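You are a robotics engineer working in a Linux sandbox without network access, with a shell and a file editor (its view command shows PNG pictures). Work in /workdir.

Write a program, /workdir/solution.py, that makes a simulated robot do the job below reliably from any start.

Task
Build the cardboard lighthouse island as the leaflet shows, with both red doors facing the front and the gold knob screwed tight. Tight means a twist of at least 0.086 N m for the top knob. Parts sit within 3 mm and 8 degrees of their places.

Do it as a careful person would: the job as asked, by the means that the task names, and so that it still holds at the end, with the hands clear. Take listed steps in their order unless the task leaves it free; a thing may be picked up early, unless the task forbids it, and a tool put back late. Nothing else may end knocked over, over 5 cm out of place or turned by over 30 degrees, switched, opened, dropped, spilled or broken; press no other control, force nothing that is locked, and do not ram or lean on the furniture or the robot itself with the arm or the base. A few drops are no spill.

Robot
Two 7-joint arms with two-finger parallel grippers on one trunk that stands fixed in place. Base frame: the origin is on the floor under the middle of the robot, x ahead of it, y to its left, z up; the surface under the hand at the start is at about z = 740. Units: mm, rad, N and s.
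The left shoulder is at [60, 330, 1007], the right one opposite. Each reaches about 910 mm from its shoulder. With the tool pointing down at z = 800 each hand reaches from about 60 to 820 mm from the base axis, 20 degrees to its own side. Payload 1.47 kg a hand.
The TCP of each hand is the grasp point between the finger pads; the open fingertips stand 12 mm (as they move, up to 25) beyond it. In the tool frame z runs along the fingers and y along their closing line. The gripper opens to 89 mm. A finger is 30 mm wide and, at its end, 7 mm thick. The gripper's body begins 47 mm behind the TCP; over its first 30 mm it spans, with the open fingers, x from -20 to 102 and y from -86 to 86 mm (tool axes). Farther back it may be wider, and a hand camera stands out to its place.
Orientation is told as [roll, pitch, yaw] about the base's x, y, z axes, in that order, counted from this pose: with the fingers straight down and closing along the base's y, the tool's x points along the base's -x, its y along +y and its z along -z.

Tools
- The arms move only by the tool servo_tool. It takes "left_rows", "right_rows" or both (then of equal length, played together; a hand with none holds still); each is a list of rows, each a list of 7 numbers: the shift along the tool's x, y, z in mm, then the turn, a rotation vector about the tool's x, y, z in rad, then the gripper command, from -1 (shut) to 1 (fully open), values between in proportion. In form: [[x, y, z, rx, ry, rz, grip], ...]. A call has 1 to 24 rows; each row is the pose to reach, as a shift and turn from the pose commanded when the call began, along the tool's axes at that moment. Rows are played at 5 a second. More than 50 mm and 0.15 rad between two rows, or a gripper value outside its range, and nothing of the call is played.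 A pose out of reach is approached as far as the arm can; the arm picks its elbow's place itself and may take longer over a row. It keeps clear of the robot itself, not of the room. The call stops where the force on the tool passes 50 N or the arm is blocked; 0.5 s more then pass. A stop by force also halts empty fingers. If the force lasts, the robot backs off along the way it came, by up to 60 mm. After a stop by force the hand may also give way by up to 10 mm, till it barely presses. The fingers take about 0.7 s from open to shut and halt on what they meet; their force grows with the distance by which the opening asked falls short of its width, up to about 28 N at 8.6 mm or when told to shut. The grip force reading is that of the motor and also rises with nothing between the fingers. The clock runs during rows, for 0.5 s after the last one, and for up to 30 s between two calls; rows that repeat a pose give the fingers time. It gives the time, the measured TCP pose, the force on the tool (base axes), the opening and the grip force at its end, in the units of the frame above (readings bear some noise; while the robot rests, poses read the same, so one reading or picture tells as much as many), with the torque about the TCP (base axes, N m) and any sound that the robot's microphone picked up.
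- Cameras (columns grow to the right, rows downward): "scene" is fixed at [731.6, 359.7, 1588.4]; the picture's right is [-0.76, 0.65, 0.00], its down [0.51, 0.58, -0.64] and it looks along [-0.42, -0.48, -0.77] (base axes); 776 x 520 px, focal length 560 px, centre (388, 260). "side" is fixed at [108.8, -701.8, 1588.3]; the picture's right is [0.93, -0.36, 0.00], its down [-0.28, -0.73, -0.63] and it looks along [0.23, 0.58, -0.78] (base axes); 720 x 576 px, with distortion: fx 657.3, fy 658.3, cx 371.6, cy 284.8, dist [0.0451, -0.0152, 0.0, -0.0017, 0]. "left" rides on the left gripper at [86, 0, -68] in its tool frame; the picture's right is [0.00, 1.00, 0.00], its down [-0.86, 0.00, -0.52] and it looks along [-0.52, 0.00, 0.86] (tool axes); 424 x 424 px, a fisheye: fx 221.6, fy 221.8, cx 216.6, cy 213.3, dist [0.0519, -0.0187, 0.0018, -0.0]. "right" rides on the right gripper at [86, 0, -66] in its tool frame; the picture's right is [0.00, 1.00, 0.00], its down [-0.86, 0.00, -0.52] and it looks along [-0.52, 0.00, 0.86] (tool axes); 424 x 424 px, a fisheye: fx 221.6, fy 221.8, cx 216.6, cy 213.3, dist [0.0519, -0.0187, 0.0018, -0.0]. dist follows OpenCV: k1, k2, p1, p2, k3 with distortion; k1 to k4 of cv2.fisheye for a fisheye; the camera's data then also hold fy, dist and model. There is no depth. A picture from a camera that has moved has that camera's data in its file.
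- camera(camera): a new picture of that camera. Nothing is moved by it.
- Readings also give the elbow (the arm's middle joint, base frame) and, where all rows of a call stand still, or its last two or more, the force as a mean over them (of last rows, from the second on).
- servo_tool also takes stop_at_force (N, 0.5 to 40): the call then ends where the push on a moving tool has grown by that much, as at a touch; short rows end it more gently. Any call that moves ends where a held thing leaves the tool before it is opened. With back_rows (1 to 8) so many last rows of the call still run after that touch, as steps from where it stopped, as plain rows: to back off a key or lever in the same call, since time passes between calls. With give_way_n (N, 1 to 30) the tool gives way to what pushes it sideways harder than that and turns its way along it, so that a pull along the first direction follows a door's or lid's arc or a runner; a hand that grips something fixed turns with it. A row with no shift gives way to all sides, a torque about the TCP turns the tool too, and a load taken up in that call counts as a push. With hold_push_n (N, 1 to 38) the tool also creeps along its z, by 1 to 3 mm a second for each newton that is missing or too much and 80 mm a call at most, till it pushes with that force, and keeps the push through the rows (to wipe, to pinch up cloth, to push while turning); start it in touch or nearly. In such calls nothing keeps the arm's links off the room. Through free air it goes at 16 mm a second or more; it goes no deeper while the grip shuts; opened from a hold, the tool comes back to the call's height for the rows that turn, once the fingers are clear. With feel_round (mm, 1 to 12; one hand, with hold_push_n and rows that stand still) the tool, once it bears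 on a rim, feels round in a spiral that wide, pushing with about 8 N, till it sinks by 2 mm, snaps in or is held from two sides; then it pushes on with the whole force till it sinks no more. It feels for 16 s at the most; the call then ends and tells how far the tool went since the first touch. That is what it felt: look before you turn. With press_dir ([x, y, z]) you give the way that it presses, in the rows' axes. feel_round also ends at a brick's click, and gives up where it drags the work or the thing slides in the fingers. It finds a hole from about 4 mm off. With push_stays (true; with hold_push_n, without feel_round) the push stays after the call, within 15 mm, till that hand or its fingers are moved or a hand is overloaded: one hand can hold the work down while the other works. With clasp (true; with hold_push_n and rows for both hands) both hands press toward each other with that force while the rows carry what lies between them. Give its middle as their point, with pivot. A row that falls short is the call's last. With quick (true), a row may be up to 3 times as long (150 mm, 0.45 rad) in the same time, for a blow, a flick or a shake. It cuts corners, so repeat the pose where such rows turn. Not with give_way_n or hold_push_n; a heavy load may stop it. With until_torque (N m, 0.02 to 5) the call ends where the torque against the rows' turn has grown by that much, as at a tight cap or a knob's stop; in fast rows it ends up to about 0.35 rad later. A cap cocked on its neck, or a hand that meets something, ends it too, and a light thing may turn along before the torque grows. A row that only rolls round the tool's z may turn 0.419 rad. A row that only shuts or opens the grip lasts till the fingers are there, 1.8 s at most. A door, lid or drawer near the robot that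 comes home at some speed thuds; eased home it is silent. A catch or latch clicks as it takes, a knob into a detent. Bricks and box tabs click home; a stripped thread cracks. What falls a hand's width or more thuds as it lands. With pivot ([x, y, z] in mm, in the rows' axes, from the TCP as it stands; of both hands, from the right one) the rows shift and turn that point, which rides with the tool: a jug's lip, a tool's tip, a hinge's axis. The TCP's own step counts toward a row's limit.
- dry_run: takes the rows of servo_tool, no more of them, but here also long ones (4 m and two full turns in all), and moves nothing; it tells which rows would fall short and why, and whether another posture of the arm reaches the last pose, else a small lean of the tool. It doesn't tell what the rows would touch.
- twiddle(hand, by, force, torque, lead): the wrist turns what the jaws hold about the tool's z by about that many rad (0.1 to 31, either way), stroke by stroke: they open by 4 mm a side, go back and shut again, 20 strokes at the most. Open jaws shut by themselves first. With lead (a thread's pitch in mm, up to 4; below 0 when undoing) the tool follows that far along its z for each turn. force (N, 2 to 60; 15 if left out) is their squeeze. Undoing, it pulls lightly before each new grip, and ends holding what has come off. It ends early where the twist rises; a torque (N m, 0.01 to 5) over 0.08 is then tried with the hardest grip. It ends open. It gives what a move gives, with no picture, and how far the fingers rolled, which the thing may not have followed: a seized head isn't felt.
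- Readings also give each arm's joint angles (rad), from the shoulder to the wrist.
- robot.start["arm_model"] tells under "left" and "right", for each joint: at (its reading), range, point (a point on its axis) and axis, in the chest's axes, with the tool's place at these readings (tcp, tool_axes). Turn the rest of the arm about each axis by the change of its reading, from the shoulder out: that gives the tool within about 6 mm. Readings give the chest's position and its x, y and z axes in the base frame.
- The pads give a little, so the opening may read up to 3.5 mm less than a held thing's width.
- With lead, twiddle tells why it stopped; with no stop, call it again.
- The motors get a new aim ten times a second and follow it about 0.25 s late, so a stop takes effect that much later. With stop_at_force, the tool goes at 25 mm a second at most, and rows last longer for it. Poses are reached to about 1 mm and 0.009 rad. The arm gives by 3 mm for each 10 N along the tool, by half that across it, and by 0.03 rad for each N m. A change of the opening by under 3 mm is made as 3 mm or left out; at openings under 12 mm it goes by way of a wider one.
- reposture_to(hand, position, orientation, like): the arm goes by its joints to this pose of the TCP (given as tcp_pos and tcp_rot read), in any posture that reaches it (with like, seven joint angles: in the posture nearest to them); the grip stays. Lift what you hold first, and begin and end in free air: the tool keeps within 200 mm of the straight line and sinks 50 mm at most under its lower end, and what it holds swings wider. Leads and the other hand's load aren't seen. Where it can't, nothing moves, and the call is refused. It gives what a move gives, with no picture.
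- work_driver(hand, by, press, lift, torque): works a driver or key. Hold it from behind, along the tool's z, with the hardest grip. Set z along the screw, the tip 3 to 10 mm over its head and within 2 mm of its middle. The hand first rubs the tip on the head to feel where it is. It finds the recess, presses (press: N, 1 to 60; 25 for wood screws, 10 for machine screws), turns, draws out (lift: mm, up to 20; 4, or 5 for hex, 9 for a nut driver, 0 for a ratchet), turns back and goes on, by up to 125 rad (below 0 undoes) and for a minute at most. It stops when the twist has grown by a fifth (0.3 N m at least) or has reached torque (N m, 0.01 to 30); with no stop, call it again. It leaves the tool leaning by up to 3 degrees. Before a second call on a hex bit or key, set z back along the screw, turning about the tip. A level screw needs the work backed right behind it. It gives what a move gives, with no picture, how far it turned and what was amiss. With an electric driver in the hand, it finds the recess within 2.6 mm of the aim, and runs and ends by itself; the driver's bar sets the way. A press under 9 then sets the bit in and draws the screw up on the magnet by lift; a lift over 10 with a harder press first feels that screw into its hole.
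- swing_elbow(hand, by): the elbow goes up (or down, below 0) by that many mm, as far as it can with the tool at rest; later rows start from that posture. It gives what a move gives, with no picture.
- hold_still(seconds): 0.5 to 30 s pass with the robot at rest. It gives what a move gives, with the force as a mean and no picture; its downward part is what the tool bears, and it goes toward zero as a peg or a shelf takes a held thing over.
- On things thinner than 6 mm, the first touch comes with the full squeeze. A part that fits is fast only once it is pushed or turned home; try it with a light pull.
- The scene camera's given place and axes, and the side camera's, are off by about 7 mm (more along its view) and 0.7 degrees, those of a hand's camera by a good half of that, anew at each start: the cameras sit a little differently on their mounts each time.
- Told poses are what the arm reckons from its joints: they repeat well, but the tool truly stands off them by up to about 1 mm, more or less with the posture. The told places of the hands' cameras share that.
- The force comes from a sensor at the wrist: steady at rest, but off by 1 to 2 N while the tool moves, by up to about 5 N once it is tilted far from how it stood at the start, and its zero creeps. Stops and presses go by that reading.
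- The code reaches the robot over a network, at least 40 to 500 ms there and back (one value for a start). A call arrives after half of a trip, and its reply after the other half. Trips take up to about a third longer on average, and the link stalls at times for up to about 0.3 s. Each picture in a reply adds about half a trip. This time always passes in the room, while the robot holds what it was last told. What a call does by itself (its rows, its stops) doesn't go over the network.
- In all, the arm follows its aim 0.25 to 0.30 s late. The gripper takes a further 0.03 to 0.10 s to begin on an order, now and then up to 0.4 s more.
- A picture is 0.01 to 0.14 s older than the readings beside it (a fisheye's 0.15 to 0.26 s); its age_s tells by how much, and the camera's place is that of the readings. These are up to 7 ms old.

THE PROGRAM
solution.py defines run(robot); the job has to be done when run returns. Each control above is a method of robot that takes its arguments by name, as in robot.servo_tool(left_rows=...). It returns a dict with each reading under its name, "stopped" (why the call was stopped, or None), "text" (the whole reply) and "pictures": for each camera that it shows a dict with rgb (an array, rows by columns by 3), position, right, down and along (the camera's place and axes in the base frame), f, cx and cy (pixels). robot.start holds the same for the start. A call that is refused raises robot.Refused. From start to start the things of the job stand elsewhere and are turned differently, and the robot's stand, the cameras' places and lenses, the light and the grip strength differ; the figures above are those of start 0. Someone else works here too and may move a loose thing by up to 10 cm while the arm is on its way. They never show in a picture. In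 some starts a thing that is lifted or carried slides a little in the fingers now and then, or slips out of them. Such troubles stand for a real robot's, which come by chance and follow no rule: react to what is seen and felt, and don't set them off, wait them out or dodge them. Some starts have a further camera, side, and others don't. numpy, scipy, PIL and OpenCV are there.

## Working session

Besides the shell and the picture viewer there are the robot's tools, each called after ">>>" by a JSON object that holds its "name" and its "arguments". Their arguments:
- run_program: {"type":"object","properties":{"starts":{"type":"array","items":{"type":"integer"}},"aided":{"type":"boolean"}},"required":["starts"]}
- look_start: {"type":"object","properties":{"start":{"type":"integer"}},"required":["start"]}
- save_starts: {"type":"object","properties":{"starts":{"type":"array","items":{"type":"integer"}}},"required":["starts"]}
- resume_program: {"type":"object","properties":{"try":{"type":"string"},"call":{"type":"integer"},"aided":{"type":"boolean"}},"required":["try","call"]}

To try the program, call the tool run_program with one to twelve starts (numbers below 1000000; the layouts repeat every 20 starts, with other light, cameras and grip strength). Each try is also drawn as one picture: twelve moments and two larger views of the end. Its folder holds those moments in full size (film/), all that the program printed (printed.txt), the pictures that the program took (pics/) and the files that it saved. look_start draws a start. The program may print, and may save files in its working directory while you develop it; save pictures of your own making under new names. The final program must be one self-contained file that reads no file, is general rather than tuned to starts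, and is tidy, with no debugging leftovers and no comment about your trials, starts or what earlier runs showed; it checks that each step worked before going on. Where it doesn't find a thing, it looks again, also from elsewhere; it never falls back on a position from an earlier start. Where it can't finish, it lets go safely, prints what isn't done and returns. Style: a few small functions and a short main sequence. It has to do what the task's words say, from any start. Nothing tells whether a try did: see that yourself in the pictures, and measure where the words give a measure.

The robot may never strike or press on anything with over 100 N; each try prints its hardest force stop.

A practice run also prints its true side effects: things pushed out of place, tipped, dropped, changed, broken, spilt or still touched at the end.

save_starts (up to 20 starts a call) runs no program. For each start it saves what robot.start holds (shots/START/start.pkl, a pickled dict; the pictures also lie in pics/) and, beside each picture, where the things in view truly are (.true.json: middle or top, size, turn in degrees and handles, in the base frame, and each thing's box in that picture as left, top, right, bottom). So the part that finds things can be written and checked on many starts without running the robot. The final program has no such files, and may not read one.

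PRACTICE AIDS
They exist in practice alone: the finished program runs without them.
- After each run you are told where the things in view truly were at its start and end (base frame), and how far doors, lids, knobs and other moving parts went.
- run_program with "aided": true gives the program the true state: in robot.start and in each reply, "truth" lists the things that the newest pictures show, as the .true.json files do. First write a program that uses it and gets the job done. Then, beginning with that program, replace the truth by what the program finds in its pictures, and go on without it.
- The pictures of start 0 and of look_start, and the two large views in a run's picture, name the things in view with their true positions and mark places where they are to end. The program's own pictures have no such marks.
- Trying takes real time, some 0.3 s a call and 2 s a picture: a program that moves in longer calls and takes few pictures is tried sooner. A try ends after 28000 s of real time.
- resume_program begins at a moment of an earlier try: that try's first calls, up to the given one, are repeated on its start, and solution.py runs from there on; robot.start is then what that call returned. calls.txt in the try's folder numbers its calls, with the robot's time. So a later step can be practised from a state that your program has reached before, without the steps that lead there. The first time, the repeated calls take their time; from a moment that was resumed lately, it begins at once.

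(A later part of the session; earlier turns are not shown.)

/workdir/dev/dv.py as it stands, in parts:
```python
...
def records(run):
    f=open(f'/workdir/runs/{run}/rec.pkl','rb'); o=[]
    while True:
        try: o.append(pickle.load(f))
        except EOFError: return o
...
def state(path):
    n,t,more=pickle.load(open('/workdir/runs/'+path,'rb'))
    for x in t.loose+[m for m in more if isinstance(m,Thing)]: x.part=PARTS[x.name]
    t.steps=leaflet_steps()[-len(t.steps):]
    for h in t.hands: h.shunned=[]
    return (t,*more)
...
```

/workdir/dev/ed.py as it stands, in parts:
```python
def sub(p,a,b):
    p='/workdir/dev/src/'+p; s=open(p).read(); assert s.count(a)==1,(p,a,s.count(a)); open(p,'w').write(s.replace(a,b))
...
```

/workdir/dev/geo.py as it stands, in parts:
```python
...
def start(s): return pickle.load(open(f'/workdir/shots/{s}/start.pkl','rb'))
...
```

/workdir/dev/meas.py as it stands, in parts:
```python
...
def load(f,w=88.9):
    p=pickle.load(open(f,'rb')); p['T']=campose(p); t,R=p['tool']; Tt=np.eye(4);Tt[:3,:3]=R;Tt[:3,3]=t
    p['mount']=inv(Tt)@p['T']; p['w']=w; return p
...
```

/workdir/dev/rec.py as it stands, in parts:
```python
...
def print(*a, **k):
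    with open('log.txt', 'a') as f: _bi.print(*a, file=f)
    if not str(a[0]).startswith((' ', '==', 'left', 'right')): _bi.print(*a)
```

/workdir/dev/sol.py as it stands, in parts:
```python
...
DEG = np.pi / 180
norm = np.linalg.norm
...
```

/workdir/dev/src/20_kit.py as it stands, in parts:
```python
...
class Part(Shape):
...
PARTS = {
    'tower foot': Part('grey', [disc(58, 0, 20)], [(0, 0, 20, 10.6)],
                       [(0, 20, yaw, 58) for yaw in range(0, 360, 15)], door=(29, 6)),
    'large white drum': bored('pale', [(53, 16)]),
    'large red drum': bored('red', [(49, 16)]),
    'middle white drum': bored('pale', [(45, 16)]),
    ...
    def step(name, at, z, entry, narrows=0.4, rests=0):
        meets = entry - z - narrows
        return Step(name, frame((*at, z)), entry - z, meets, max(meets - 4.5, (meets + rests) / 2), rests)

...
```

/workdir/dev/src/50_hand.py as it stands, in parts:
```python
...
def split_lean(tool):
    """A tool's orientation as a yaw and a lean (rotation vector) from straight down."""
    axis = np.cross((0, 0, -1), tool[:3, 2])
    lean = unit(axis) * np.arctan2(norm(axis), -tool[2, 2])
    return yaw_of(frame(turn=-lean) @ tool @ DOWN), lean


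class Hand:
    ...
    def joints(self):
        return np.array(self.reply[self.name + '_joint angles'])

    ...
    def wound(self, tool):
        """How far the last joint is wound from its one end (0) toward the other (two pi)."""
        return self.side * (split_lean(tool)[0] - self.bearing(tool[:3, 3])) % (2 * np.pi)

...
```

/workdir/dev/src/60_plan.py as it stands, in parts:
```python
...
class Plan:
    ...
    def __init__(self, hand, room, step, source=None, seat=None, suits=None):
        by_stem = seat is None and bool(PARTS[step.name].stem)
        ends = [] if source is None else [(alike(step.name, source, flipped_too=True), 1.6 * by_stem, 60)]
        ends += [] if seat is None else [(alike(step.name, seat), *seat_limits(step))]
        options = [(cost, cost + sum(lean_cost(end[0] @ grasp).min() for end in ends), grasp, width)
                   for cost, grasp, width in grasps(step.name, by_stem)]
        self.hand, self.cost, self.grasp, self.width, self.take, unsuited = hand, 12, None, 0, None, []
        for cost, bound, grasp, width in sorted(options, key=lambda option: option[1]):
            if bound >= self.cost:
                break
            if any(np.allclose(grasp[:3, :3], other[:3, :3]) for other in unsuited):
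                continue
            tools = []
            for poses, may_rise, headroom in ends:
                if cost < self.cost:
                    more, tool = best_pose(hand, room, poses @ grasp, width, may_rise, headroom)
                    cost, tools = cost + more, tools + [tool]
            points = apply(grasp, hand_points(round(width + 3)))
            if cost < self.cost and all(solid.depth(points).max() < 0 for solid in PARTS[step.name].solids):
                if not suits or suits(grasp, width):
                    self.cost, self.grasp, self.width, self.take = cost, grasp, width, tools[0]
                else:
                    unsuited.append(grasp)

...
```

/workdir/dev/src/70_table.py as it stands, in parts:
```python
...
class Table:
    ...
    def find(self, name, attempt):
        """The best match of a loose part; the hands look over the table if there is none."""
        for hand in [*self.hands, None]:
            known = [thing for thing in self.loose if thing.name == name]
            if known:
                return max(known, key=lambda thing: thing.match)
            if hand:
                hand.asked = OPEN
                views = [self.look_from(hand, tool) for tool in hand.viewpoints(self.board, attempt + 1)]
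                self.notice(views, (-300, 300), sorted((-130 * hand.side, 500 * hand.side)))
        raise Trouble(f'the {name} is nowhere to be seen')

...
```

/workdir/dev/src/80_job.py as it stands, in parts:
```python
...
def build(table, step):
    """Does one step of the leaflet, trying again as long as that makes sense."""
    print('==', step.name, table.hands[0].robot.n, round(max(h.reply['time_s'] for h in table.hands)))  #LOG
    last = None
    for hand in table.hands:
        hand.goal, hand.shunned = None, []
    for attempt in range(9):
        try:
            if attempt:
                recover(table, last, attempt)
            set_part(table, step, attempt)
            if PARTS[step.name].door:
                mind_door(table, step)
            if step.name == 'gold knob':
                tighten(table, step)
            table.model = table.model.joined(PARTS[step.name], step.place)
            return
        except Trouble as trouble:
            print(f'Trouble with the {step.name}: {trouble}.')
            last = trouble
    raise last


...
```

```bash
cd /workdir/dev; cat rec.py drop.py build.py t19.py t21.py; cat dv.py
```

```text
# ---- dev recorder
import pickle as _pk, time as _tm, traceback as _tb
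np.set_printoptions(precision=2, suppress=True, linewidth=170)
class _Rec:
    def __init__(s, r):
        s._r = r; s.start = r.start; s.Refused = r.Refused; s.n = 0; s.f = open('rec.pkl', 'wb'); _pk.dump(('start', {}, r.start), s.f)
    def __getattr__(s, k):
        def call(**kw):
            try: rep = getattr(s._r, k)(**kw)
            except s.Refused as e:
                _pk.dump((k, kw, 'REFUSED ' + str(e)), s.f); s.f.flush(); raise
            s.n += 1; _pk.dump((k, kw, rep), s.f); s.f.flush(); return rep
        return call
_run = run
def run(robot):
    _run(_Rec(robot))
import types as _ty, sys as _sy
_m = _ty.ModuleType('sol'); _m.__dict__.update(globals()); _sy.modules['sol'] = _m
Step.__new__.__defaults__ = (0, 0)
for _c in (Table, Hand, Thing, Part, Shape, Solid, Plan, View, Step): _c.__module__ = 'sol'
def load_state(robot, path):
    n, table, more = _pk.load(open('/workdir/runs/' + path, 'rb')); robot.n = n
    for h in table.hands: h.robot = robot
    for t in table.loose + [m for m in more if isinstance(m, Thing)]: t.part = PARTS[t.name]
    table.steps = leaflet_steps()[-len(table.steps):]
    return (table, *more)
def save_state(table, tag, *more):
    robot = table.hands[0].robot
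    for h in table.hands: h.robot = None
    open('states.txt', 'a').write(f'{tag} {robot.n}\n')
    _pk.dump((robot.n, table, more), open(f'state_{tag}.pkl', 'wb'))
    for h in table.hands: h.robot = robot
import builtins as _bi
def print(*a, **k):
    with open('log.txt', 'a') as f: _bi.print(*a, file=f)
    if not str(a[0]).startswith((' ', '==', 'left', 'right')): _bi.print(*a)
# test patch: lets some parts fall on their first carry, to exercise the recovery
_reach, _dropped, _rng = Table.reach, set(), []
DROP_P = 0.25
def _dropping(self, hand, goal):
    if not _rng: _rng.append(np.random.default_rng(int(abs(hand.robot.start['left_tcp_pos'][0]) * 10 + hand.robot.start['pictures']['left']['rgb'].sum()) % 100000))
    key = len(self.steps)
    if hand.load and key not in _dropped:
        _dropped.add(key)
        if _rng[0].random() < DROP_P:
            poses = [hand.pose]
            for w in self.way(hand, goal): poses += hand.path(poses[-1], w, 45)
            k = min(int(_rng[0].uniform(0.25, 0.85) * len(poses)) + 1, 20); poses = (poses + poses[-1:] * 3)[1:k + 3]
            rows = [[*map(float, T[:3, 3]), *map(float, turn_of(T)), float(2 * (hand.asked + (9 if i >= k - 2 else 0)) / OPEN - 1)] for i, T in enumerate(inv(hand.pose) @ p for p in poses)]
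            hand.order('servo_tool', **{hand.name + '_rows': rows})
            print('   DROP', hand.load.name, hand.pose[:3, 3], 'board', self.board[:3, 3], hand.reply['stopped'])
            hand.set_fingers(hand.asked); hand.check_load()
    return _reach(self, hand, goal)
Table.reach = _dropping
#!/usr/bin/env python3
# build.py [extra.py ...] : dev build (with recorder and LOG lines); build.py final : clean build
import glob,sys,re,os
os.chdir('/workdir/dev')
src=''.join(open(f).read() for f in sorted(glob.glob('src/*.py')))
open('sol.py','w').write(src)
if sys.argv[1:]==['final']:
    src=''.join(l for l in src.splitlines(True) if not l.rstrip().endswith('#LOG'))
else:
    src+=''.join('\n\n'+open(f).read() for f in sys.argv[1:])+open('rec.py').read()
open('../solution.py','w').write(src); compile(src,'solution.py','exec'); print(len(src.splitlines()),'lines')
from dv import *
import sol
sol.print=lambda *a,**k:None
for run in sys.argv[1:]:
    t,=state(f'{run}/state_20.pkl'); out=[]; t0=time.time()
    for h in t.hands: h.goal=None
    while t.steps:
        s=t.steps[0]; c=[x for x in t.loose if x.name==s.name]
        if not c: out.append(f'{s.name}:MISSING')
        else:
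            th=max(c,key=lambda x:x.match); p,seq=choose_plan(t,s,th)
            out.append(f'{s.name}:NONE' if not p else f'{p.cost:.1f}'+(f'({s.name[:9]} {seq.__name__})' if seq else '')+(f'<{norm(split_lean(p.take)[1])/DEG:.0f}' if norm(split_lean(p.take)[1])>.6 else ''))
            t.loose.remove(th)
        t.model=t.model.joined(PARTS[s.name],s.place); t.steps.pop(0)
    print(run[4:],t.site[:2,3].round(),' '.join(out),f'[{time.time()-t0:.0f}s]',flush=True)
from dv import *
for run,k,keep in (('027_start77',19,lambda x:x.middle[0]>500),('025_start55',17,lambda x:x.tilted),('025_start55',16,lambda x:x.tilted),('025_start53',17,lambda x:x.tilted)):
    t,th=at_step(run,k,keep); room=t.room(without=th); step=t.steps[0]; print('##',run,k)
    for h in t.hands:
        for by in ((False,True) if th.part.stem else (False,)):
            res={}
            for c,g,w in grasps(th.name,by):
                if by and c>2.5: continue
                p=round(np.degrees(np.arctan2(g[2,0],-g[2,2])))
                if abs(p)>95: continue
                pts=hand_points(round(w),round(w+GAP)); r=res.setdefault(p,[(99,0),99])
                for x in alike(th.name,th.pose,True)@g:
                    if lean_cost(x)<50 and h.overreach(up(60)@x)<0:
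                        r[0]=min(r[0],(round(float(room.rise(h,x,pts)[0]),1) +(50 if abs(h.wound(x)-np.pi)>168*DEG else 0),round(h.wound(x)/DEG)))
                if not by and r[1]>20: r[1]=min(r[1],round(float(best_pose(h,room,alike(th.name,t.board@step.place)@g,w,*seat_limits(step))[0]),1))
            print(h.name,by,' '.join(f'{p}:{r[0][0]:.0f}@{r[0][1]}/{r[1]}' for p,r in sorted(res.items()) if r[0][0]<99))
    d=plan_drag(t,th); print('drag',d and (d[0].name,split_lean(d[1])[1]/DEG,d[2]))
# dev helpers
import sys,pickle,json,glob,time; sys.path.insert(0,'/workdir/dev')
from sol import *
np.set_printoptions(precision=2,suppress=True,linewidth=190)
Step.__new__.__defaults__ = (0, 0)
def truth(s):
    out={}
    for f in glob.glob(f'/workdir/shots/{s%20}/pics/*.true.json'):
        for t in json.load(open(f))['things']: out[(t['name'],tuple(t['centre']))]=t
    return list(out.values())
SURV={0:'010',10:'010',12:'010',1:'011',3:'011',4:'011',11:'012',14:'012',19:'012'}
def survey(s):
    import os
    c=f'/tmp/surv{s}.pkl'
    if not os.path.exists(c):
        d=pickle.load(open(f'/workdir/runs/{SURV[s]}_start{s}/survey.pkl','rb')); o=[]
        for n,(board,l) in d.items():
            mount=l[0][2]
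            if SURV[s]=='010': mount=up(board[2,3]-749)@mount; board=up(749-board[2,3])@board
            views=[View(p,t,mount,OPEN) for p,t,_ in l]
            pl=lambda x:[inv(v.tool@mount@frame(x[:3],x[3:6]))@board@frame(x[6:9],x[9:]) for v in views]
            x,sup=fit([(v,BASE,()) for v in views],pl,[3,3,3,.01,.01,.01,3,3,.1 if SURV[s]=='010' else 3,.001,.001,.02],(4,3,2,1.5,1.5))
            mount=mount@frame(x[:3],x[3:6]); board=board@frame(x[6:9],x[9:]); print(s,n,board[:3,3],turn_of(board)*1000,round(sup.mean(),2))
            o+=[(p,t,mount) for p,t,_ in l]
        pickle.dump((board,o),open(c,'wb'))
    board,o=pickle.load(open(c,'rb'))
    return board,[View(p,t,m,OPEN) for p,t,m in o]
def records(run):
    f=open(f'/workdir/runs/{run}/rec.pkl','rb'); o=[]
    while True:
        try: o.append(pickle.load(f))
        except EOFError: return o
def overlay(view,items,z=3,centre=None,size=120):
    im=cv2.resize(view.rgb.clip(0,255).astype(np.uint8)[:,:,::-1],None,fx=z,fy=z,interpolation=cv2.INTER_CUBIC)
    for sh,T in items:
        pts,_=sh.outline(apply(inv(T),view.camera[:3,3]),max(1.2,norm(T[:3,3]-view.camera[:3,3])/90))
        for u in (view.pixels(apply(T,pts))+.5)*z-.5: cv2.circle(im,tuple(np.round(u).astype(int)),1 if z>3 else 0,(255,0,255),-1)
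    if centre is not None:
        c=np.clip(view.pixels(np.array([centre]))[0].astype(int),size//2,424-size//2)*z; h=size*z//2; im=im[c[1]-h:c[1]+h,c[0]-h:c[0]+h]
    return im
def sheet(f,ims,n):
    ims=list(ims)
    while len(ims)%n: ims.append(ims[0]*0)
    cv2.imwrite(f,np.vstack([np.hstack(ims[i:i+n]) for i in range(0,len(ims),n)]))
def state(path):
    n,t,more=pickle.load(open('/workdir/runs/'+path,'rb'))
    for x in t.loose+[m for m in more if isinstance(m,Thing)]: x.part=PARTS[x.name]
    t.steps=leaflet_steps()[-len(t.steps):]
    for h in t.hands: h.shunned=[]
    return (t,*more)
def run_views(run,table,off=0):
    """(call, hand, View) of each picture of a run"""
    R=[r for r in records(run) if not isinstance(r[2],str)]; op={'left':OPEN,'right':OPEN}; out=[]
    for i,(k,kw,rep) in enumerate(R):
        if k=='camera':
            if kw['camera'] not in op: continue
            h=table.hands[kw['camera']=='right']; p=rep['pictures'][h.name]
            out.append((i+off,h.name,View(p,camera_frame(p)@inv(h.told_mount),h.mount,op[h.name],getattr(h,"tan",None))))
        elif 'left_grip_width' in rep: op={n:rep[n+'_grip_width'] for n in op}
    return out
def with_tan(run,t,off=0):
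    V=run_views(run,t,off)
    for h in t.hands:
        if getattr(h,'tan',None) is None: h.tan=np.median(np.vstack([v.mat_tones(t.site) for v in [v for i,m,v in V if m==h.name][:8]]),0)
        for i,m,v in V:
            if m==h.name: v.tan=h.tan
    return V
def calls(run): return {int(l.split()[0]):int(l.split()[1]) for l in open(f'/workdir/runs/{run}/states.txt')}
def last_state(run):
    c=calls(run); k=min(c); t,=state(f'{run}/state_{k}.pkl'); return t,c[k]
def drop_calls(run):
    R=[r for r in records(run) if not isinstance(r[2],str)]; last={}; out=[]
    for i,(k,kw,rep) in enumerate(R):
        if k=='servo_tool':
            h='left' if 'left_rows' in kw else 'right'; rows=kw[h+'_rows']
            if (len(rows)>2 and rows[-1][-1]>last.get(h,9)+0.19 and rows[-1][-1]<last.get(h,9)+0.21 and R[i-1][2].get(h+'_gripper_force',0)>5) or 'left the tool' in rep['text']: out.append(i)
            last[h]=rows[-1][-1]
    return out
def at_step(run,k,keep):
    t,=state(f'{run}/state_20.pkl'); A=leaflet_steps()
    for s in A[:k]: t.model=t.model.joined(PARTS[s.name],s.place)
    t.steps=A[k:]; names=[s.name for s in t.steps]; t.loose=[x for x in t.loose if x.name in names and (x.name!=A[k].name or keep(x))]
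    for h in t.hands: h.goal=None
    return t,[x for x in t.loose if x.name==A[k].name][0]
```

```bash
cd /workdir/dev; python3 - <<'E'
from dv import *
d=pickle.load(open('/workdir/shots/17/start.pkl','rb'))
print(d['arm_model']['left']['range'])
# joint 7 vs wound in earlier runs
import glob
for run in ['027_start61','027_start69']:
    t,=state(f'{run}/state_20.pkl'); o=[]
    for k,kw,rep in records(run):
        if k=='servo_tool' and not isinstance(rep,str):
            h=t.hands['right_rows' in kw]; h.reply=rep
            o.append((h.wound(h.pose)/DEG-180,h.joints[6]/DEG,norm(split_lean(h.pose)[1])/DEG))
    o=np.array(o); e=o[:,1]-o[:,0]
    for lo,hi in((0,5),(5,20),(20,40),(40,70)):
        m=(o[:,2]>=lo)&(o[:,2]<hi)
        if m.any(): print(run,lo,hi,m.sum(),np.percentile(e[m],[0,5,50,95,100]),o[m,1].min(),o[m,1].max())
E
```

```text
[[-3.05433, 3.05433], [-2.02458, 2.05949], [-3.05433, 3.05433], [-0.05236, 3.15905], [-3.05433, 3.05433], [-1.65806, 3.10669], [-3.05433, 3.05433]]
027_start61 0 5 323 [-11.85  -4.8    0.27   6.9   14.08] -152.52136506382513 147.19285756910847
027_start61 5 20 150 [-18.85 -15.68   0.52  12.6   15.55] -92.7045712521672 138.82767376019848
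027_start61 20 40 65 [-85.65 -70.98 -18.7   14.43  17.18] -117.39905222230567 85.48530303351882
027_start61 40 70 17 [-57.29 -56.95   4.8   12.8   17.82] -72.70834420210146 17.704395869542438
027_start69 0 5 346 [-9.18 -4.46  0.09  3.63 27.06] -154.69860468532227 153.09432285895596
027_start69 5 20 40 [-35.43 -31.83  -1.07   9.2    9.87] -75.51583739824251 146.39071665592533
027_start69 20 40 36 [-6.71 -3.39  0.92 68.21 72.57] -114.30508012859924 128.57172922735674
027_start69 40 70 10 [52.87 53.09 76.18 99.26 99.27] 37.414144022042755 147.70851958472622
```

```bash
cd /workdir/dev; python3 - <<'E'
from ed import *
sub('src/60_plan.py',"by_stem = seat is None and bool(PARTS[step.name].stem)","by_stem = seat is None and bool(suits and PARTS[step.name].stem)")
sub('src/70_table.py','''"""The best match of a loose part; the hands look over the table if there is none."""''','''"""A loose part, of two alike the fallen one first; the hands look over the table if there is none."""''')
sub('src/70_table.py',"return max(known, key=lambda thing: thing.match)","return max(known, key=lambda thing: (thing.tilted, thing.match))")
sub('src/80_job.py',"for attempt in range(9):","for attempt in range(12):")
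E
sed -i 's/th=max(c,key=lambda x:x.match)/th=max(c,key=lambda x:(x.tilted,x.match))/' t19.py
python3 build.py; ls /workdir/runs | tail -40 | tr '\n' ' '; timeout 500 python3 t19.py 025_start55 025_start53
```

```text
1772 lines
016_start0 017_start0 018_start0 019_start0 019_start10 019_start11 019_start12 019_start3 019_start5 020_start3 021_start3 022_start3 023_start3 024_start21 024_start24 024_start25 024_start30 024_start31 024_start32 025_start41 025_start44 025_start45 025_start50 025_start51 025_start53 025_start55 025_start56 026_start0 027_start61 027_start62 027_start63 027_start64 027_start66 027_start67 027_start68 027_start69 027_start71 027_start74 027_start77 027_start78 start55 [564.  -5.] 2.6 2.2 2.2 1.8 1.2 0.8 1.3 0.6 0.2 1.3 0.3 1.3 0.2 0.2 -0.1 2.0 4.1 0.9 1.5 3.0 [51s]
start53 [ 465. -105.] 2.7 2.2 2.5 1.5 1.1 0.8 0.5 0.6 0.2 1.6 0.3 0.7 0.2 0.2 -0.1 1.6 7.4(fir tree hand_over)<51 0.9 1.1 1.5 [56s]Traceback (most recent call last):
  File "<stdin>", line 2, in <module>
  File "/workdir/dev/ed.py", line 2, in sub
    p='/workdir/dev/src/'+p; s=open(p).read(); assert s.count(a)==1,(p,a,s.count(a)); open(p,'w').write(s.replace(a,b))
                               ~~~~^^^
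FileNotFoundError: [Errno 2] No such file or directory: '/workdir/dev/src/src/60_plan.py'
```

```bash
cd /workdir/dev; python3 - <<'E'
from ed import *
sub('60_plan.py',"by_stem = seat is None and bool(PARTS[step.name].stem)","by_stem = seat is None and bool(suits and PARTS[step.name].stem)")
sub('70_table.py','''"""The best match of a loose part; the hands look over the table if there is none."""''','''"""A loose part, of two alike the fallen one first; the hands look over the table if there is none."""''')
sub('70_table.py',"return max(known, key=lambda thing: thing.match)","return max(known, key=lambda thing: (thing.tilted, thing.match))")
sub('80_job.py',"for attempt in range(9):","for attempt in range(12):")
E
python3 build.py
```

```text
1772 lines
```

>>> {"name": "run_program", "arguments": {"starts": [80,81,86,93,95,97,98,99]}}

```text
start 80: the program ran to its end; ended at 1229 s after 514 calls; force stops 0; side effects: none; picture: runs/028_start80/film.png
truly, at the start (base frame, mm): tower foot middle [355.0, 90.0, 759.0], turned -20.0 degrees; large white drum middle [440.0, 185.0, 757.0], turned -90.0 degrees; large red drum middle [270.0, -295.0, 757.0], turned -90.0 degrees; middle white drum middle [419.0, -294.0, 757.0], turned 101.0 degrees; middle red drum middle [251.0, 89.0, 757.0], turned -180.0 degrees; small white drum middle [352.0, 223.0, 757.0], turned -13.0 degrees; small red drum middle [379.0, -376.0, 757.0], turned 125.0 degrees; gallery disc middle [270.0, 185.0, 755.0], turned -90.0 degrees; lantern drum middle [267.0, -434.0, 759.0], turned -111.0 degrees; tower roof middle [440.0, 85.0, 757.0], turned -90.0 degrees; cottage middle [341.0, -289.0, 761.0], turned -92.0 degrees; cottage roof middle [443.0, -432.0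, 757.0], turned -75.0 degrees; chimney pot middle [497.0, 188.0, 757.0], turned -171.0 degrees; chimney pot middle [237.0, -217.0, 757.0], turned -67.0 degrees; fir tree middle [525.0, -300.0, 783.0], turned -90.0 degrees; fir tree middle [609.0, -406.0, 777.0], turned 12.0 degrees
truly, at the end (base frame, mm): tower foot middle [451.0, -44.0, 791.0], turned -91.0 degrees; large white drum middle [450.0, -44.0, 809.0], turned -141.0 degrees; large red drum middle [451.0, -44.0, 825.0], turned -96.0 degrees; middle white drum middle [451.0, -44.0, 841.0], turned 162.0 degrees; middle red drum middle [451.0, -44.0, 857.0], turned 162.0 degrees; small white drum middle [451.0, -43.0, 873.0], turned -28.0 degrees; small red drum middle [451.0, -43.0, 889.0], turned -91.0 degrees; gallery disc middle [451.0, -44.0, 903.0], turned -94.0 degrees; lantern drum middle [451.0, -43.0, 919.0], turned -54.0 degrees; tower roof middle [451.0, -43.0, 937.0], turned -108.0 degrees; cottage middle [471.0, -142.0, 793.0], turned -91.0 degrees; cottage roof middle [471.0, -142.0, 813.0], turned -91.0 degrees; chimney pot middle [471.0, -126.0, 829.0], turned -179.0 degrees; chimney pot middle [471.0, -156.0, 829.0], turned -29.0 degrees; fir tree middle [413.0, -141.0, 797.0], turned -48.0 degrees; fir tree middle [394.0, -87.0, 797.0], turned -169.0 degrees
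Trouble with the gallery disc: the gallery disc slipped out.
The lighthouse island is built.

start 81: the program ran to its end; ended at 2148 s after 781 calls; force stops 0; side effects: none; picture: runs/028_start81/film.png
truly, at the start (base frame, mm): tower foot middle [555.0, 90.0, 759.0], turned -20.0 degrees; large white drum middle [633.0, 227.0, 757.0], turned 21.0 degrees; large red drum middle [479.0, -328.0, 757.0], turned -77.0 degrees; middle white drum middle [663.0, -317.0, 757.0], turned 89.0 degrees; middle red drum middle [455.0, 95.0, 757.0], turned 35.0 degrees; small white drum middle [560.0, 221.0, 757.0], turned -16.0 degrees; small red drum middle [473.0, -473.0, 754.0], turned 3.0 degrees; gallery disc middle [449.0, 185.0, 755.0], turned 135.0 degrees; lantern drum middle [445.0, -419.0, 759.0], turned 167.0 degrees; tower roof middle [640.0, 85.0, 757.0], turned -90.0 degrees; cottage middle [546.0, -320.0, 761.0], turned 7.0 degrees; cottage roof middle [611.0, -445.0, 757.0], turned 94.0 degrees; chimney pot middle [758.0, 154.0, 757.0], turned -58.0 degrees; chimney pot middle [450.0, -213.0, 757.0], turned -2.0 degrees; fir tree middle [794.0, -354.0, 777.0], turned 5.0 degrees; fir tree middle [799.0, -430.0, 777.0], turned -163.0 degrees
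truly, at the end (base frame, mm): tower foot middle [648.0, -40.0, 791.0], turned -90.0 degrees; large white drum middle [648.0, -40.0, 809.0], turned -9.0 degrees; large red drum middle [649.0, -40.0, 825.0], turned -1.0 degrees; middle white drum middle [648.0, -40.0, 841.0], turned 166.0 degrees; middle red drum middle [648.0, -40.0, 857.0], turned 64.0 degrees; small white drum middle [648.0, -40.0, 873.0], turned -42.0 degrees; small red drum middle [648.0, -40.0, 889.0], turned 81.0 degrees; gallery disc middle [648.0, -40.0, 903.0], turned 139.0 degrees; lantern drum middle [648.0, -40.0, 919.0], turned -146.0 degrees; tower roof middle [648.0, -40.0, 937.0], turned -120.0 degrees; cottage middle [670.0, -138.0, 793.0], turned -90.0 degrees; cottage roof middle [670.0, -138.0, 813.0], turned 90.0 degrees; chimney pot middle [670.0, -153.0, 829.0], turned 41.0 degrees; chimney pot middle [670.0, -123.0, 829.0], turned -4.0 degrees; fir tree middle [592.0, -84.0, 797.0], turned 35.0 degrees; fir tree middle [612.0, -138.0, 797.0], turned -124.0 degrees
Trouble with the tower foot: the tower foot cannot be set as it is held.
Trouble with the tower foot: the tower foot cannot be set as it is held.
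Trouble with the middle red drum: the middle red drum cannot be set as it is held.
Trouble with the middle red drum: the middle red drum cannot be set as it is held.
Trouble with the middle red drum: the middle red drum cannot be set as it is held.
Trouble with the middle red drum: the middle red drum cannot be set as it is held.
Trouble with the middle red drum: the middle red drum cannot be set as it is held.
Trouble with the middle red drum: the middle red drum cannot be set as it is held.
Trouble with the tower roof: the tower roof had to be drawn into the open.
Trouble with the tower roof: the tower roof had to be drawn into the open.
Trouble with the tower roof: the tower roof had to be drawn into the open.
Trouble with the tower roof: the tower roof had to be drawn into the open.
Trouble with the tower roof: the tower roof had to be drawn into the open.
Trouble with the tower roof: the tower roof had to be drawn into the open.
Trouble with the tower roof: the tower roof had to be drawn into the open.
Trouble with the tower roof: the tower roof had to be drawn into the open.
Trouble with the chimney pot: the chimney pot slipped out.
The lighthouse island is built.

start 86: the program ran to its end; ended at 1162 s after 493 calls; force stops 0; side effects: none; picture: runs/028_start86/film.png
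truly, at the start (base frame, mm): tower foot middle [555.0, 140.0, 759.0], turned -20.0 degrees; large white drum middle [650.0, 214.0, 757.0], turned 152.0 degrees; large red drum middle [460.0, -212.0, 757.0], turned -78.0 degrees; middle white drum middle [642.0, -279.0, 757.0], turned 68.0 degrees; middle red drum middle [459.0, 167.0, 757.0], turned 48.0 degrees; small white drum middle [574.0, 232.0, 757.0], turned -152.0 degrees; small red drum middle [445.0, -391.0, 757.0], turned 117.0 degrees; gallery disc middle [480.0, 268.0, 755.0], turned 127.0 degrees; lantern drum middle [541.0, -406.0, 759.0], turned -154.0 degrees; tower roof middle [640.0, 135.0, 757.0], turned -90.0 degrees; cottage middle [573.0, -272.0, 761.0], turned 56.0 degrees; cottage roof middle [625.0, -413.0, 757.0], turned -41.0 degrees; chimney pot middle [741.0, 285.0, 757.0], turned 156.0 degrees; chimney pot middle [443.0, -149.0, 757.0], turned 19.0 degrees; fir tree middle [497.0, -288.0, 777.0], turned 56.0 degrees; fir tree middle [812.0, -376.0, 777.0], turned -115.0 degrees
truly, at the end (base frame, mm): tower foot middle [648.0, 10.0, 791.0], turned -90.0 degrees; large white drum middle [648.0, 10.0, 809.0], turned 150.0 degrees; large red drum middle [649.0, 10.0, 825.0], turned -25.0 degrees; middle white drum middle [649.0, 10.0, 841.0], turned 87.0 degrees; middle red drum middle [648.0, 9.0, 857.0], turned 44.0 degrees; small white drum middle [648.0, 9.0, 873.0], turned -162.0 degrees; small red drum middle [648.0, 9.0, 889.0], turned 163.0 degrees; gallery disc middle [648.0, 9.0, 903.0], turned 101.0 degrees; lantern drum middle [648.0, 9.0, 919.0], turned -79.0 degrees; tower roof middle [648.0, 9.0, 937.0], turned -104.0 degrees; cottage middle [670.0, -89.0,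 793.0], turned -90.0 degrees; cottage roof middle [670.0, -88.0, 813.0], turned -90.0 degrees; chimney pot middle [670.0, -103.0, 829.0], turned 117.0 degrees; chimney pot middle [670.0, -74.0, 829.0], turned -124.0 degrees; fir tree middle [592.0, -34.0, 797.0], turned -55.0 degrees; fir tree middle [612.0, -89.0, 797.0], turned -73.0 degrees
The lighthouse island is built.

start 93: the program ran to its end; ended at 1180 s after 496 calls; force stops 0; side effects: none; picture: runs/028_start93/film.png
truly, at the start (base frame, mm): tower foot middle [408.0, 98.0, 759.0], turned 77.0 degrees; large white drum middle [490.0, 185.0, 757.0], turned -90.0 degrees; large red drum middle [278.0, -295.0, 757.0], turned -77.0 degrees; middle white drum middle [490.0, -295.0, 757.0], turned -90.0 degrees; middle red drum middle [363.0, 239.0, 757.0], turned 98.0 degrees; small white drum middle [405.0, 185.0, 757.0], turned -90.0 degrees; small red drum middle [405.0, -359.0, 757.0], turned 47.0 degrees; gallery disc middle [297.0, 150.0, 755.0], turned -4.0 degrees; lantern drum middle [292.0, -439.0, 759.0], turned -179.0 degrees; tower roof middle [513.0, 74.0, 757.0], turned 75.0 degrees; cottage middle [429.0, -277.0, 761.0], turned -67.0 degrees; cottage roof middle [385.0, -474.0, 755.0], turned 50.0 degrees; chimney pot middle [532.0, 236.0, 757.0], turned -117.0 degrees; chimney pot middle [298.0, -197.0, 757.0], turned -42.0 degrees; fir tree middle [604.0, -221.0, 765.0], turned -138.0 degrees; fir tree middle [478.0, -421.0, 777.0], turned 178.0 degrees
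truly, at the end (base frame, mm): tower foot middle [497.0, -41.0, 791.0], turned -90.0 degrees; large white drum middle [497.0, -40.0, 809.0], turned -138.0 degrees; large red drum middle [498.0, -40.0, 825.0], turned -29.0 degrees; middle white drum middle [498.0, -40.0, 841.0], turned -19.0 degrees; middle red drum middle [498.0, -40.0, 857.0], turned 56.0 degrees; small white drum middle [498.0, -40.0, 873.0], turned -95.0 degrees; small red drum middle [498.0, -40.0, 889.0], turned 132.0 degrees; gallery disc middle [498.0, -40.0, 903.0], turned -7.0 degrees; lantern drum middle [498.0, -40.0, 919.0], turned -126.0 degrees; tower roof middle [498.0, -40.0, 937.0], turned 39.0 degrees; cottage middle [520.0, -139.0, 793.0], turned -90.0 degrees; cottage roof middle [519.0, -139.0, 813.0], turned -90.0 degrees; chimney pot middle [519.0, -124.0, 829.0], turned -146.0 degrees; chimney pot middle [519.0, -153.0, 829.0], turned -134.0 degrees; fir tree middle [441.0, -84.0, 797.0], turned -66.0 degrees; fir tree middle [463.0, -138.0, 797.0], turned -163.0 degrees
The lighthouse island is built.

start 95: the program ran to its end; ended at 1363 s after 566 calls; force stops 0; side effects: none; picture: runs/028_start95/film.png
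truly, at the start (base frame, mm): tower foot middle [505.0, 190.0, 759.0], turned -20.0 degrees; large white drum middle [606.0, 307.0, 757.0], turned 110.0 degrees; large red drum middle [432.0, -173.0, 757.0], turned -173.0 degrees; middle white drum middle [590.0, -195.0, 757.0], turned -90.0 degrees; middle red drum middle [395.0, 164.0, 757.0], turned -87.0 degrees; small white drum middle [478.0, 323.0, 757.0], turned -175.0 degrees; small red drum middle [493.0, -371.0, 755.0], turned 80.0 degrees; gallery disc middle [420.0, 285.0, 755.0], turned -90.0 degrees; lantern drum middle [393.0, -262.0, 759.0], turned 7.0 degrees; tower roof middle [602.0, 201.0, 757.0], turned 175.0 degrees; cottage middle [505.0, -200.0, 761.0], turned -110.0 degrees; cottage roof middle [606.0, -272.0, 757.0], turned -128.0 degrees; chimney pot middle [693.0, 124.0, 757.0], turned 148.0 degrees; chimney pot middle [381.0, -97.0, 757.0], turned -124.0 degrees; fir tree middle [657.0, -153.0, 766.0], turned 62.0 degrees; fir tree middle [498.0, -265.0, 777.0], turned 13.0 degrees
truly, at the end (base frame, mm): tower foot middle [596.0, 59.0, 791.0], turned -91.0 degrees; large white drum middle [596.0, 59.0, 809.0], turned 76.0 degrees; large red drum middle [596.0, 58.0, 825.0], turned -116.0 degrees; middle white drum middle [596.0, 58.0, 841.0], turned 0.0 degrees; middle red drum middle [596.0, 59.0, 857.0], turned -75.0 degrees; small white drum middle [596.0, 59.0, 873.0], turned 160.0 degrees; small red drum middle [595.0, 59.0, 889.0], turned -107.0 degrees; gallery disc middle [596.0, 58.0, 903.0], turned -115.0 degrees; lantern drum middle [596.0, 59.0, 919.0], turned 18.0 degrees; tower roof middle [596.0, 59.0, 937.0], turned 165.0 degrees; cottage middle [618.0, -39.0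, 793.0], turned -90.0 degrees; cottage roof middle [618.0, -39.0, 813.0], turned 90.0 degrees; chimney pot middle [618.0, -24.0, 829.0], turned 5.0 degrees; chimney pot middle [618.0, -54.0, 829.0], turned 146.0 degrees; fir tree middle [540.0, 15.0, 797.0], turned -35.0 degrees; fir tree middle [560.0, -39.0, 797.0], turned 14.0 degrees
Trouble with the large red drum: the large red drum is no longer where it was.
Trouble with the cottage: the cottage had to be moved to a freer spot.
Trouble with the cottage: the cottage is no longer where it was.
Trouble with the cottage: the cottage is no longer where it was.
The lighthouse island is built.

start 97: the program ran to its end; ended at 1359 s after 527 calls; force stops 0; side effects: none; picture: runs/028_start97/film.png
truly, at the start (base frame, mm): tower foot middle [440.0, 210.0, 759.0], turned 171.0 degrees; large white drum middle [462.0, 333.0, 757.0], turned 104.0 degrees; large red drum middle [327.0, -222.0, 757.0], turned -164.0 degrees; middle white drum middle [546.0, -170.0, 757.0], turned -99.0 degrees; middle red drum middle [561.0, 176.0, 757.0], turned -26.0 degrees; small white drum middle [621.0, 311.0, 757.0], turned 71.0 degrees; small red drum middle [455.0, -295.0, 757.0], turned -90.0 degrees; gallery disc middle [357.0, 292.0, 755.0], turned 55.0 degrees; lantern drum middle [541.0, -348.0, 759.0], turned 176.0 degrees; tower roof middle [625.0, 174.0, 757.0], turned -2.0 degrees; cottage middle [458.0, -215.0, 761.0], turned -81.0 degrees; cottage roof middle [440.0, -371.0, 755.0], turned -4.0 degrees; chimney pot middle [631.0, 90.0, 757.0], turned 89.0 degrees; chimney pot middle [369.0, -160.0, 757.0], turned 75.0 degrees; fir tree middle [625.0, -200.0, 783.0], turned -90.0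 degrees; fir tree middle [689.0, -298.0, 777.0], turned 50.0 degrees
truly, at the end (base frame, mm): tower foot middle [547.0, 56.0, 791.0], turned -90.0 degrees; large white drum middle [547.0, 56.0, 809.0], turned 71.0 degrees; large red drum middle [547.0, 56.0, 825.0], turned -149.0 degrees; middle white drum middle [547.0, 56.0, 841.0], turned -100.0 degrees; middle red drum middle [547.0, 56.0, 857.0], turned -106.0 degrees; small white drum middle [547.0, 56.0, 873.0], turned 61.0 degrees; small red drum middle [547.0, 57.0, 889.0], turned -48.0 degrees; gallery disc middle [547.0, 56.0, 903.0], turned 39.0 degrees; lantern drum middle [547.0, 56.0, 919.0], turned -130.0 degrees; tower roof middle [547.0, 56.0, 937.0], turned -76.0 degrees; cottage middle [569.0, -42.0, 793.0], turned -90.0 degrees; cottage roof middle [568.0, -41.0, 813.0], turned -90.0 degrees; chimney pot middle [569.0, -57.0, 829.0], turned 64.0 degrees; chimney pot middle [569.0, -27.0, 829.0], turned -28.0 degrees; fir tree middle [490.0, 12.0, 797.0], turned 107.0 degrees; fir tree middle [510.0, -41.0, 797.0], turned 65.0 degrees
Trouble with the chimney pot: the chimney pot had to be drawn into the open.
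Trouble with the chimney pot: the chimney pot had to be drawn into the open.
The lighthouse island is built.

start 98: the program ran to its end; ended at 1559 s after 607 calls; force stops 0; side effects: none; picture: runs/028_start98/film.png
truly, at the start (base frame, mm): tower foot middle [505.0, 90.0, 759.0], turned -20.0 degrees; large white drum middle [611.0, 211.0, 757.0], turned -55.0 degrees; large red drum middle [376.0, -268.0, 757.0], turned -153.0 degrees; middle white drum middle [590.0, -295.0, 757.0], turned -90.0 degrees; middle red drum middle [420.0, 85.0, 757.0], turned -90.0 degrees; small white drum middle [505.0, 185.0, 757.0], turned -90.0 degrees; small red drum middle [679.0, -477.0, 753.0], turned -167.0 degrees; gallery disc middle [398.0, 182.0, 755.0], turned -164.0 degrees; lantern drum middle [452.0, -462.0, 759.0], turned -166.0 degrees; tower roof middle [606.0, 69.0, 757.0], turned 42.0 degrees; cottage middle [489.0, -318.0, 761.0], turned -53.0 degrees; cottage roof middle [576.0, -414.0, 757.0], turned 62.0 degrees; chimney pot middle [670.0, 148.0, 757.0], turned 123.0 degrees; chimney pot middle [445.0, -187.0, 757.0], turned -117.0 degrees; fir tree middle [675.0, -300.0, 783.0], turned -90.0 degrees; fir tree middle [751.0, -469.0, 768.0], turned 95.0 degrees
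truly, at the end (base frame, mm): tower foot middle [597.0, -40.0, 791.0], turned -90.0 degrees; large white drum middle [596.0, -39.0, 809.0], turned -17.0 degrees; large red drum middle [596.0, -40.0, 825.0], turned -136.0 degrees; middle white drum middle [596.0, -39.0, 841.0], turned -25.0 degrees; middle red drum middle [596.0, -40.0, 857.0], turned -106.0 degrees; small white drum middle [596.0, -39.0, 873.0], turned -143.0 degrees; small red drum middle [596.0, -39.0, 889.0], turned 135.0 degrees; gallery disc middle [597.0, -40.0, 903.0], turned -177.0 degrees; lantern drum middle [597.0, -39.0, 919.0], turned -151.0 degrees; tower roof middle [597.0, -39.0, 937.0], turned 87.0 degrees; cottage middle [618.0, -138.0, 793.0], turned -90.0 degrees; cottage roof middle [576.0, -414.0, 757.0], turned 62.0 degrees; chimney pot middle [670.0, 148.0, 757.0], turned 123.0 degrees; chimney pot middle [445.0, -187.0, 757.0], turned -117.0 degrees; fir tree middle [675.0, -276.0, 783.0], turned -90.0 degrees; fir tree middle [751.0, -469.0, 768.0], turned 95.0 degrees
Trouble with the sail: the sail is no longer where it was.
Trouble with the sail: the sail is no longer where it was.
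Trouble with the sail: the sail is no longer where it was.
Trouble with the sail: no hand reaches the sail.
Trouble with the sail: no hand reaches the sail.
Trouble with the sail: no hand reaches the sail.
Trouble with the sail: no hand reaches the sail.
Trouble with the sail: no hand reaches the sail.
Trouble with the sail: no hand reaches the sail.
Trouble with the sail: no hand reaches the sail.
Trouble with the sail: no hand reaches the sail.
Trouble with the sail: no hand reaches the sail.
Stopping. Not done: sail, cottage roof, fir tree, fir tree, chimney pot, chimney pot

start 99: the program ran to its end; ended at 1295 s after 505 calls; force stops 0; side effects: none; picture: runs/028_start99/film.png
truly, at the start (base frame, mm): tower foot middle [455.0, 190.0, 759.0], turned -20.0 degrees; large white drum middle [603.0, 334.0, 757.0], turned 63.0 degrees; large red drum middle [392.0, -243.0, 757.0], turned -53.0 degrees; middle white drum middle [540.0, -195.0, 757.0], turned -90.0 degrees; middle red drum middle [358.0, 147.0, 757.0], turned -14.0 degrees; small white drum middle [619.0, 258.0, 757.0], turned 91.0 degrees; small red drum middle [681.0, -290.0, 757.0], turned -14.0 degrees; gallery disc middle [347.0, 250.0, 755.0], turned 16.0 degrees; lantern drum middle [495.0, -373.0, 756.0], turned -44.0 degrees; tower roof middle [540.0, 185.0, 757.0], turned -90.0 degrees; cottage middle [470.0, -181.0, 761.0], turned 26.0 degrees; cottage roof middle [366.0, -344.0, 757.0], turned 117.0 degrees; chimney pot middle [465.0, 331.0, 757.0], turned 7.0 degrees; chimney pot middle [389.0, -72.0, 757.0], turned -138.0 degrees; fir tree middle [625.0, -200.0, 783.0], turned -90.0 degrees; fir tree middle [476.0, -314.0, 777.0], turned -15.0 degrees
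truly, at the end (base frame, mm): tower foot middle [549.0, 59.0, 791.0], turned -91.0 degrees; large white drum middle [549.0, 59.0, 809.0], turned 64.0 degrees; large red drum middle [549.0, 58.0, 825.0], turned 28.0 degrees; middle white drum middle [549.0, 59.0, 841.0], turned -27.0 degrees; middle red drum middle [549.0, 59.0, 857.0], turned -47.0 degrees; small white drum middle [549.0, 59.0, 873.0], turned 78.0 degrees; small red drum middle [549.0, 59.0, 889.0], turned -113.0 degrees; gallery disc middle [549.0, 58.0, 903.0], turned -2.0 degrees; lantern drum middle [549.0, 59.0, 919.0], turned 86.0 degrees; tower roof middle [548.0, 59.0, 937.0], turned -106.0 degrees; cottage middle [570.0, -39.0, 793.0], turned -91.0 degrees; cottage roof middle [569.0, -39.0, 813.0], turned 89.0 degrees; chimney pot middle [569.0, -54.0, 829.0], turned -71.0 degrees; chimney pot middle [570.0, -25.0, 829.0], turned 88.0 degrees; fir tree middle [511.0, -39.0, 797.0], turned -118.0 degrees; fir tree middle [491.0, 15.0, 797.0], turned 157.0 degrees
Trouble with the small red drum: the small red drum is no longer where it was.
The lighthouse island is built.
```

```bash
cd /workdir/runs; awk '/== sail/,0' 028_start98/log.txt | head -70; cat 028_start98/states.txt | tr '\n' ';'
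```

```text
== sail 355 896
      again chimney pot 0.79>0.42 [-0.08  0.97 -0.  ]
      again chimney pot 0.84>0.47 [ 0.63 -0.54 -0.  ]
      new chimney pot 0.47 [ 446.5  -186.92  757.15] 0
      new chimney pot 0.46 [671.4  148.78 757.15] 0
      new sail 0.27 [ 608.03 -216.78  789.66] 144
      again sail 0.27>0.03 [-0.68 -0.51  0.57]
      again fir tree 0.73>0.01 [1.34 0.54 0.55]
      new fir tree 0.58 [ 676.54 -275.59  786.16] 3
Trouble with the sail: the sail is no longer where it was.
      again fir tree 0.58>0.57 [-0.54 -0.01 -0.14]
      again chimney pot 0.47>0.57 [-0.61 -0.16 -0.  ]
      board 0.74 n 1368 [-0.53  0.7   0.78] [ 1.1  -0.49  0.2 ]
      seated 0.04 [ 0.21 -0.35  0.45] [-0.55 -1.38  0.45]
      again chimney pot 0.57>0.48 [ 0.57  0.1  -0.  ]
      again chimney pot 0.46>0.45 [ 0.02 -0.56  0.  ]
      new sail 0.25 [ 598.3  -214.51  792.55] 29
      again sail 0.25>0.00 [-0.11 -0.42 -1.35]
      again fir tree 0.57>0.56 [ 0.06 -0.16 -0.02]
Trouble with the sail: the sail is no longer where it was.
      again fir tree 0.56>0.51 [-0.11  0.26  0.27]
      again chimney pot 0.48>0.58 [-0.49 -0.15 -0.  ]
      board 0.70 n 1389 [ 0.51 -0.37  0.59] [3.29 0.94 1.04]
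      seated 0.05 [ 0.69 -0.58  0.84] [-0.23 -0.31  3.76]
      again chimney pot 0.58>0.51 [0.29 0.25 0.  ]
      again chimney pot 0.45>0.49 [ 0.28  0.54 -0.  ]
      new sail 0.49 [653.35 -43.75 804.41] 149
      again sail 0.49>0.00 [ 0.51 -0.04 -0.11]
      new sail 0.30 [603.24 -13.67 807.42] 176
Trouble with the sail: the sail is no longer where it was.
      new sail 0.28 [594.14 -68.97 828.18] 4
      board 0.77 n 1160 [ 0.03 -0.19  0.04] [ 1.04 -0.89 -0.64]
      seated 0.03 [-0.11  0.14  4.25] [-2.14 -1.15 -5.73]
Trouble with the sail: no hand reaches the sail.
      board 0.77 n 1127 [-0.04 -0.06  0.27] [-0.76  0.39 -0.39]
      seated 0.06 [-0.28  0.51 -1.58] [-1.07 -1.4   5.96]
Trouble with the sail: no hand reaches the sail.
      board 0.82 n 845 [ 0.43  0.28 -0.03] [ 1.13  1.54 -0.42]
      seated 0.09 [ 0.18 -0.61  1.57] [-1.87 -0.23 -0.78]
Trouble with the sail: no hand reaches the sail.
      board 0.80 n 873 [-0.11  0.53  0.97] [3.35 1.35 1.08]
      seated 0.05 [-0.08  0.19 -2.87] [ 1.19  1.35 -3.52]
Trouble with the sail: no hand reaches the sail.
      board 0.74 n 1345 [-0.44 -0.31  1.38] [ 1.13 -1.37 -1.36]
      seated 0.04 [ 0.27 -0.01  0.68] [ 1.26 -0.62  0.98]
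Trouble with the sail: no hand reaches the sail.
      board 0.68 n 1339 [ 0.04 -0.13  1.33] [2.38 1.53 0.95]
      seated 0.05 [ 1.17 -0.73 -0.13] [-0.21 -2.03  2.35]
Trouble with the sail: no hand reaches the sail.
      board 0.81 n 1026 [ 0.33 -0.34  0.55] [ 1.85  0.83 -0.27]
      seated 0.00 [ 0.01 -0.09 -0.1 ] [-0.96  1.55  2.47]
Trouble with the sail: no hand reaches the sail.
      board 0.74 n 1185 [0.34 0.36 0.11] [ 0.12 -0.56 -0.24]
      seated 0.07 [-0.38 -0.19 -0.14] [0.83 1.19 3.3 ]
Trouble with the sail: no hand reaches the sail.
      board 0.80 n 889 [-0.04  0.06 -0.03] [ 0.83 -0.45 -0.78]
      seated 0.00 [ 0.36 -0.52  6.12] [1.93 1.57 2.25]
Trouble with the sail: no hand reaches the sail.
Stopping. Not done: sail, cottage roof, fir tree, fir tree, chimney pot, chimney pot
20 60;19 82;18 103;17 121;16 143;15 161;14 177;13 198;12 220;11 239;10 257;9 295;8 310;7 332;6 355;
```

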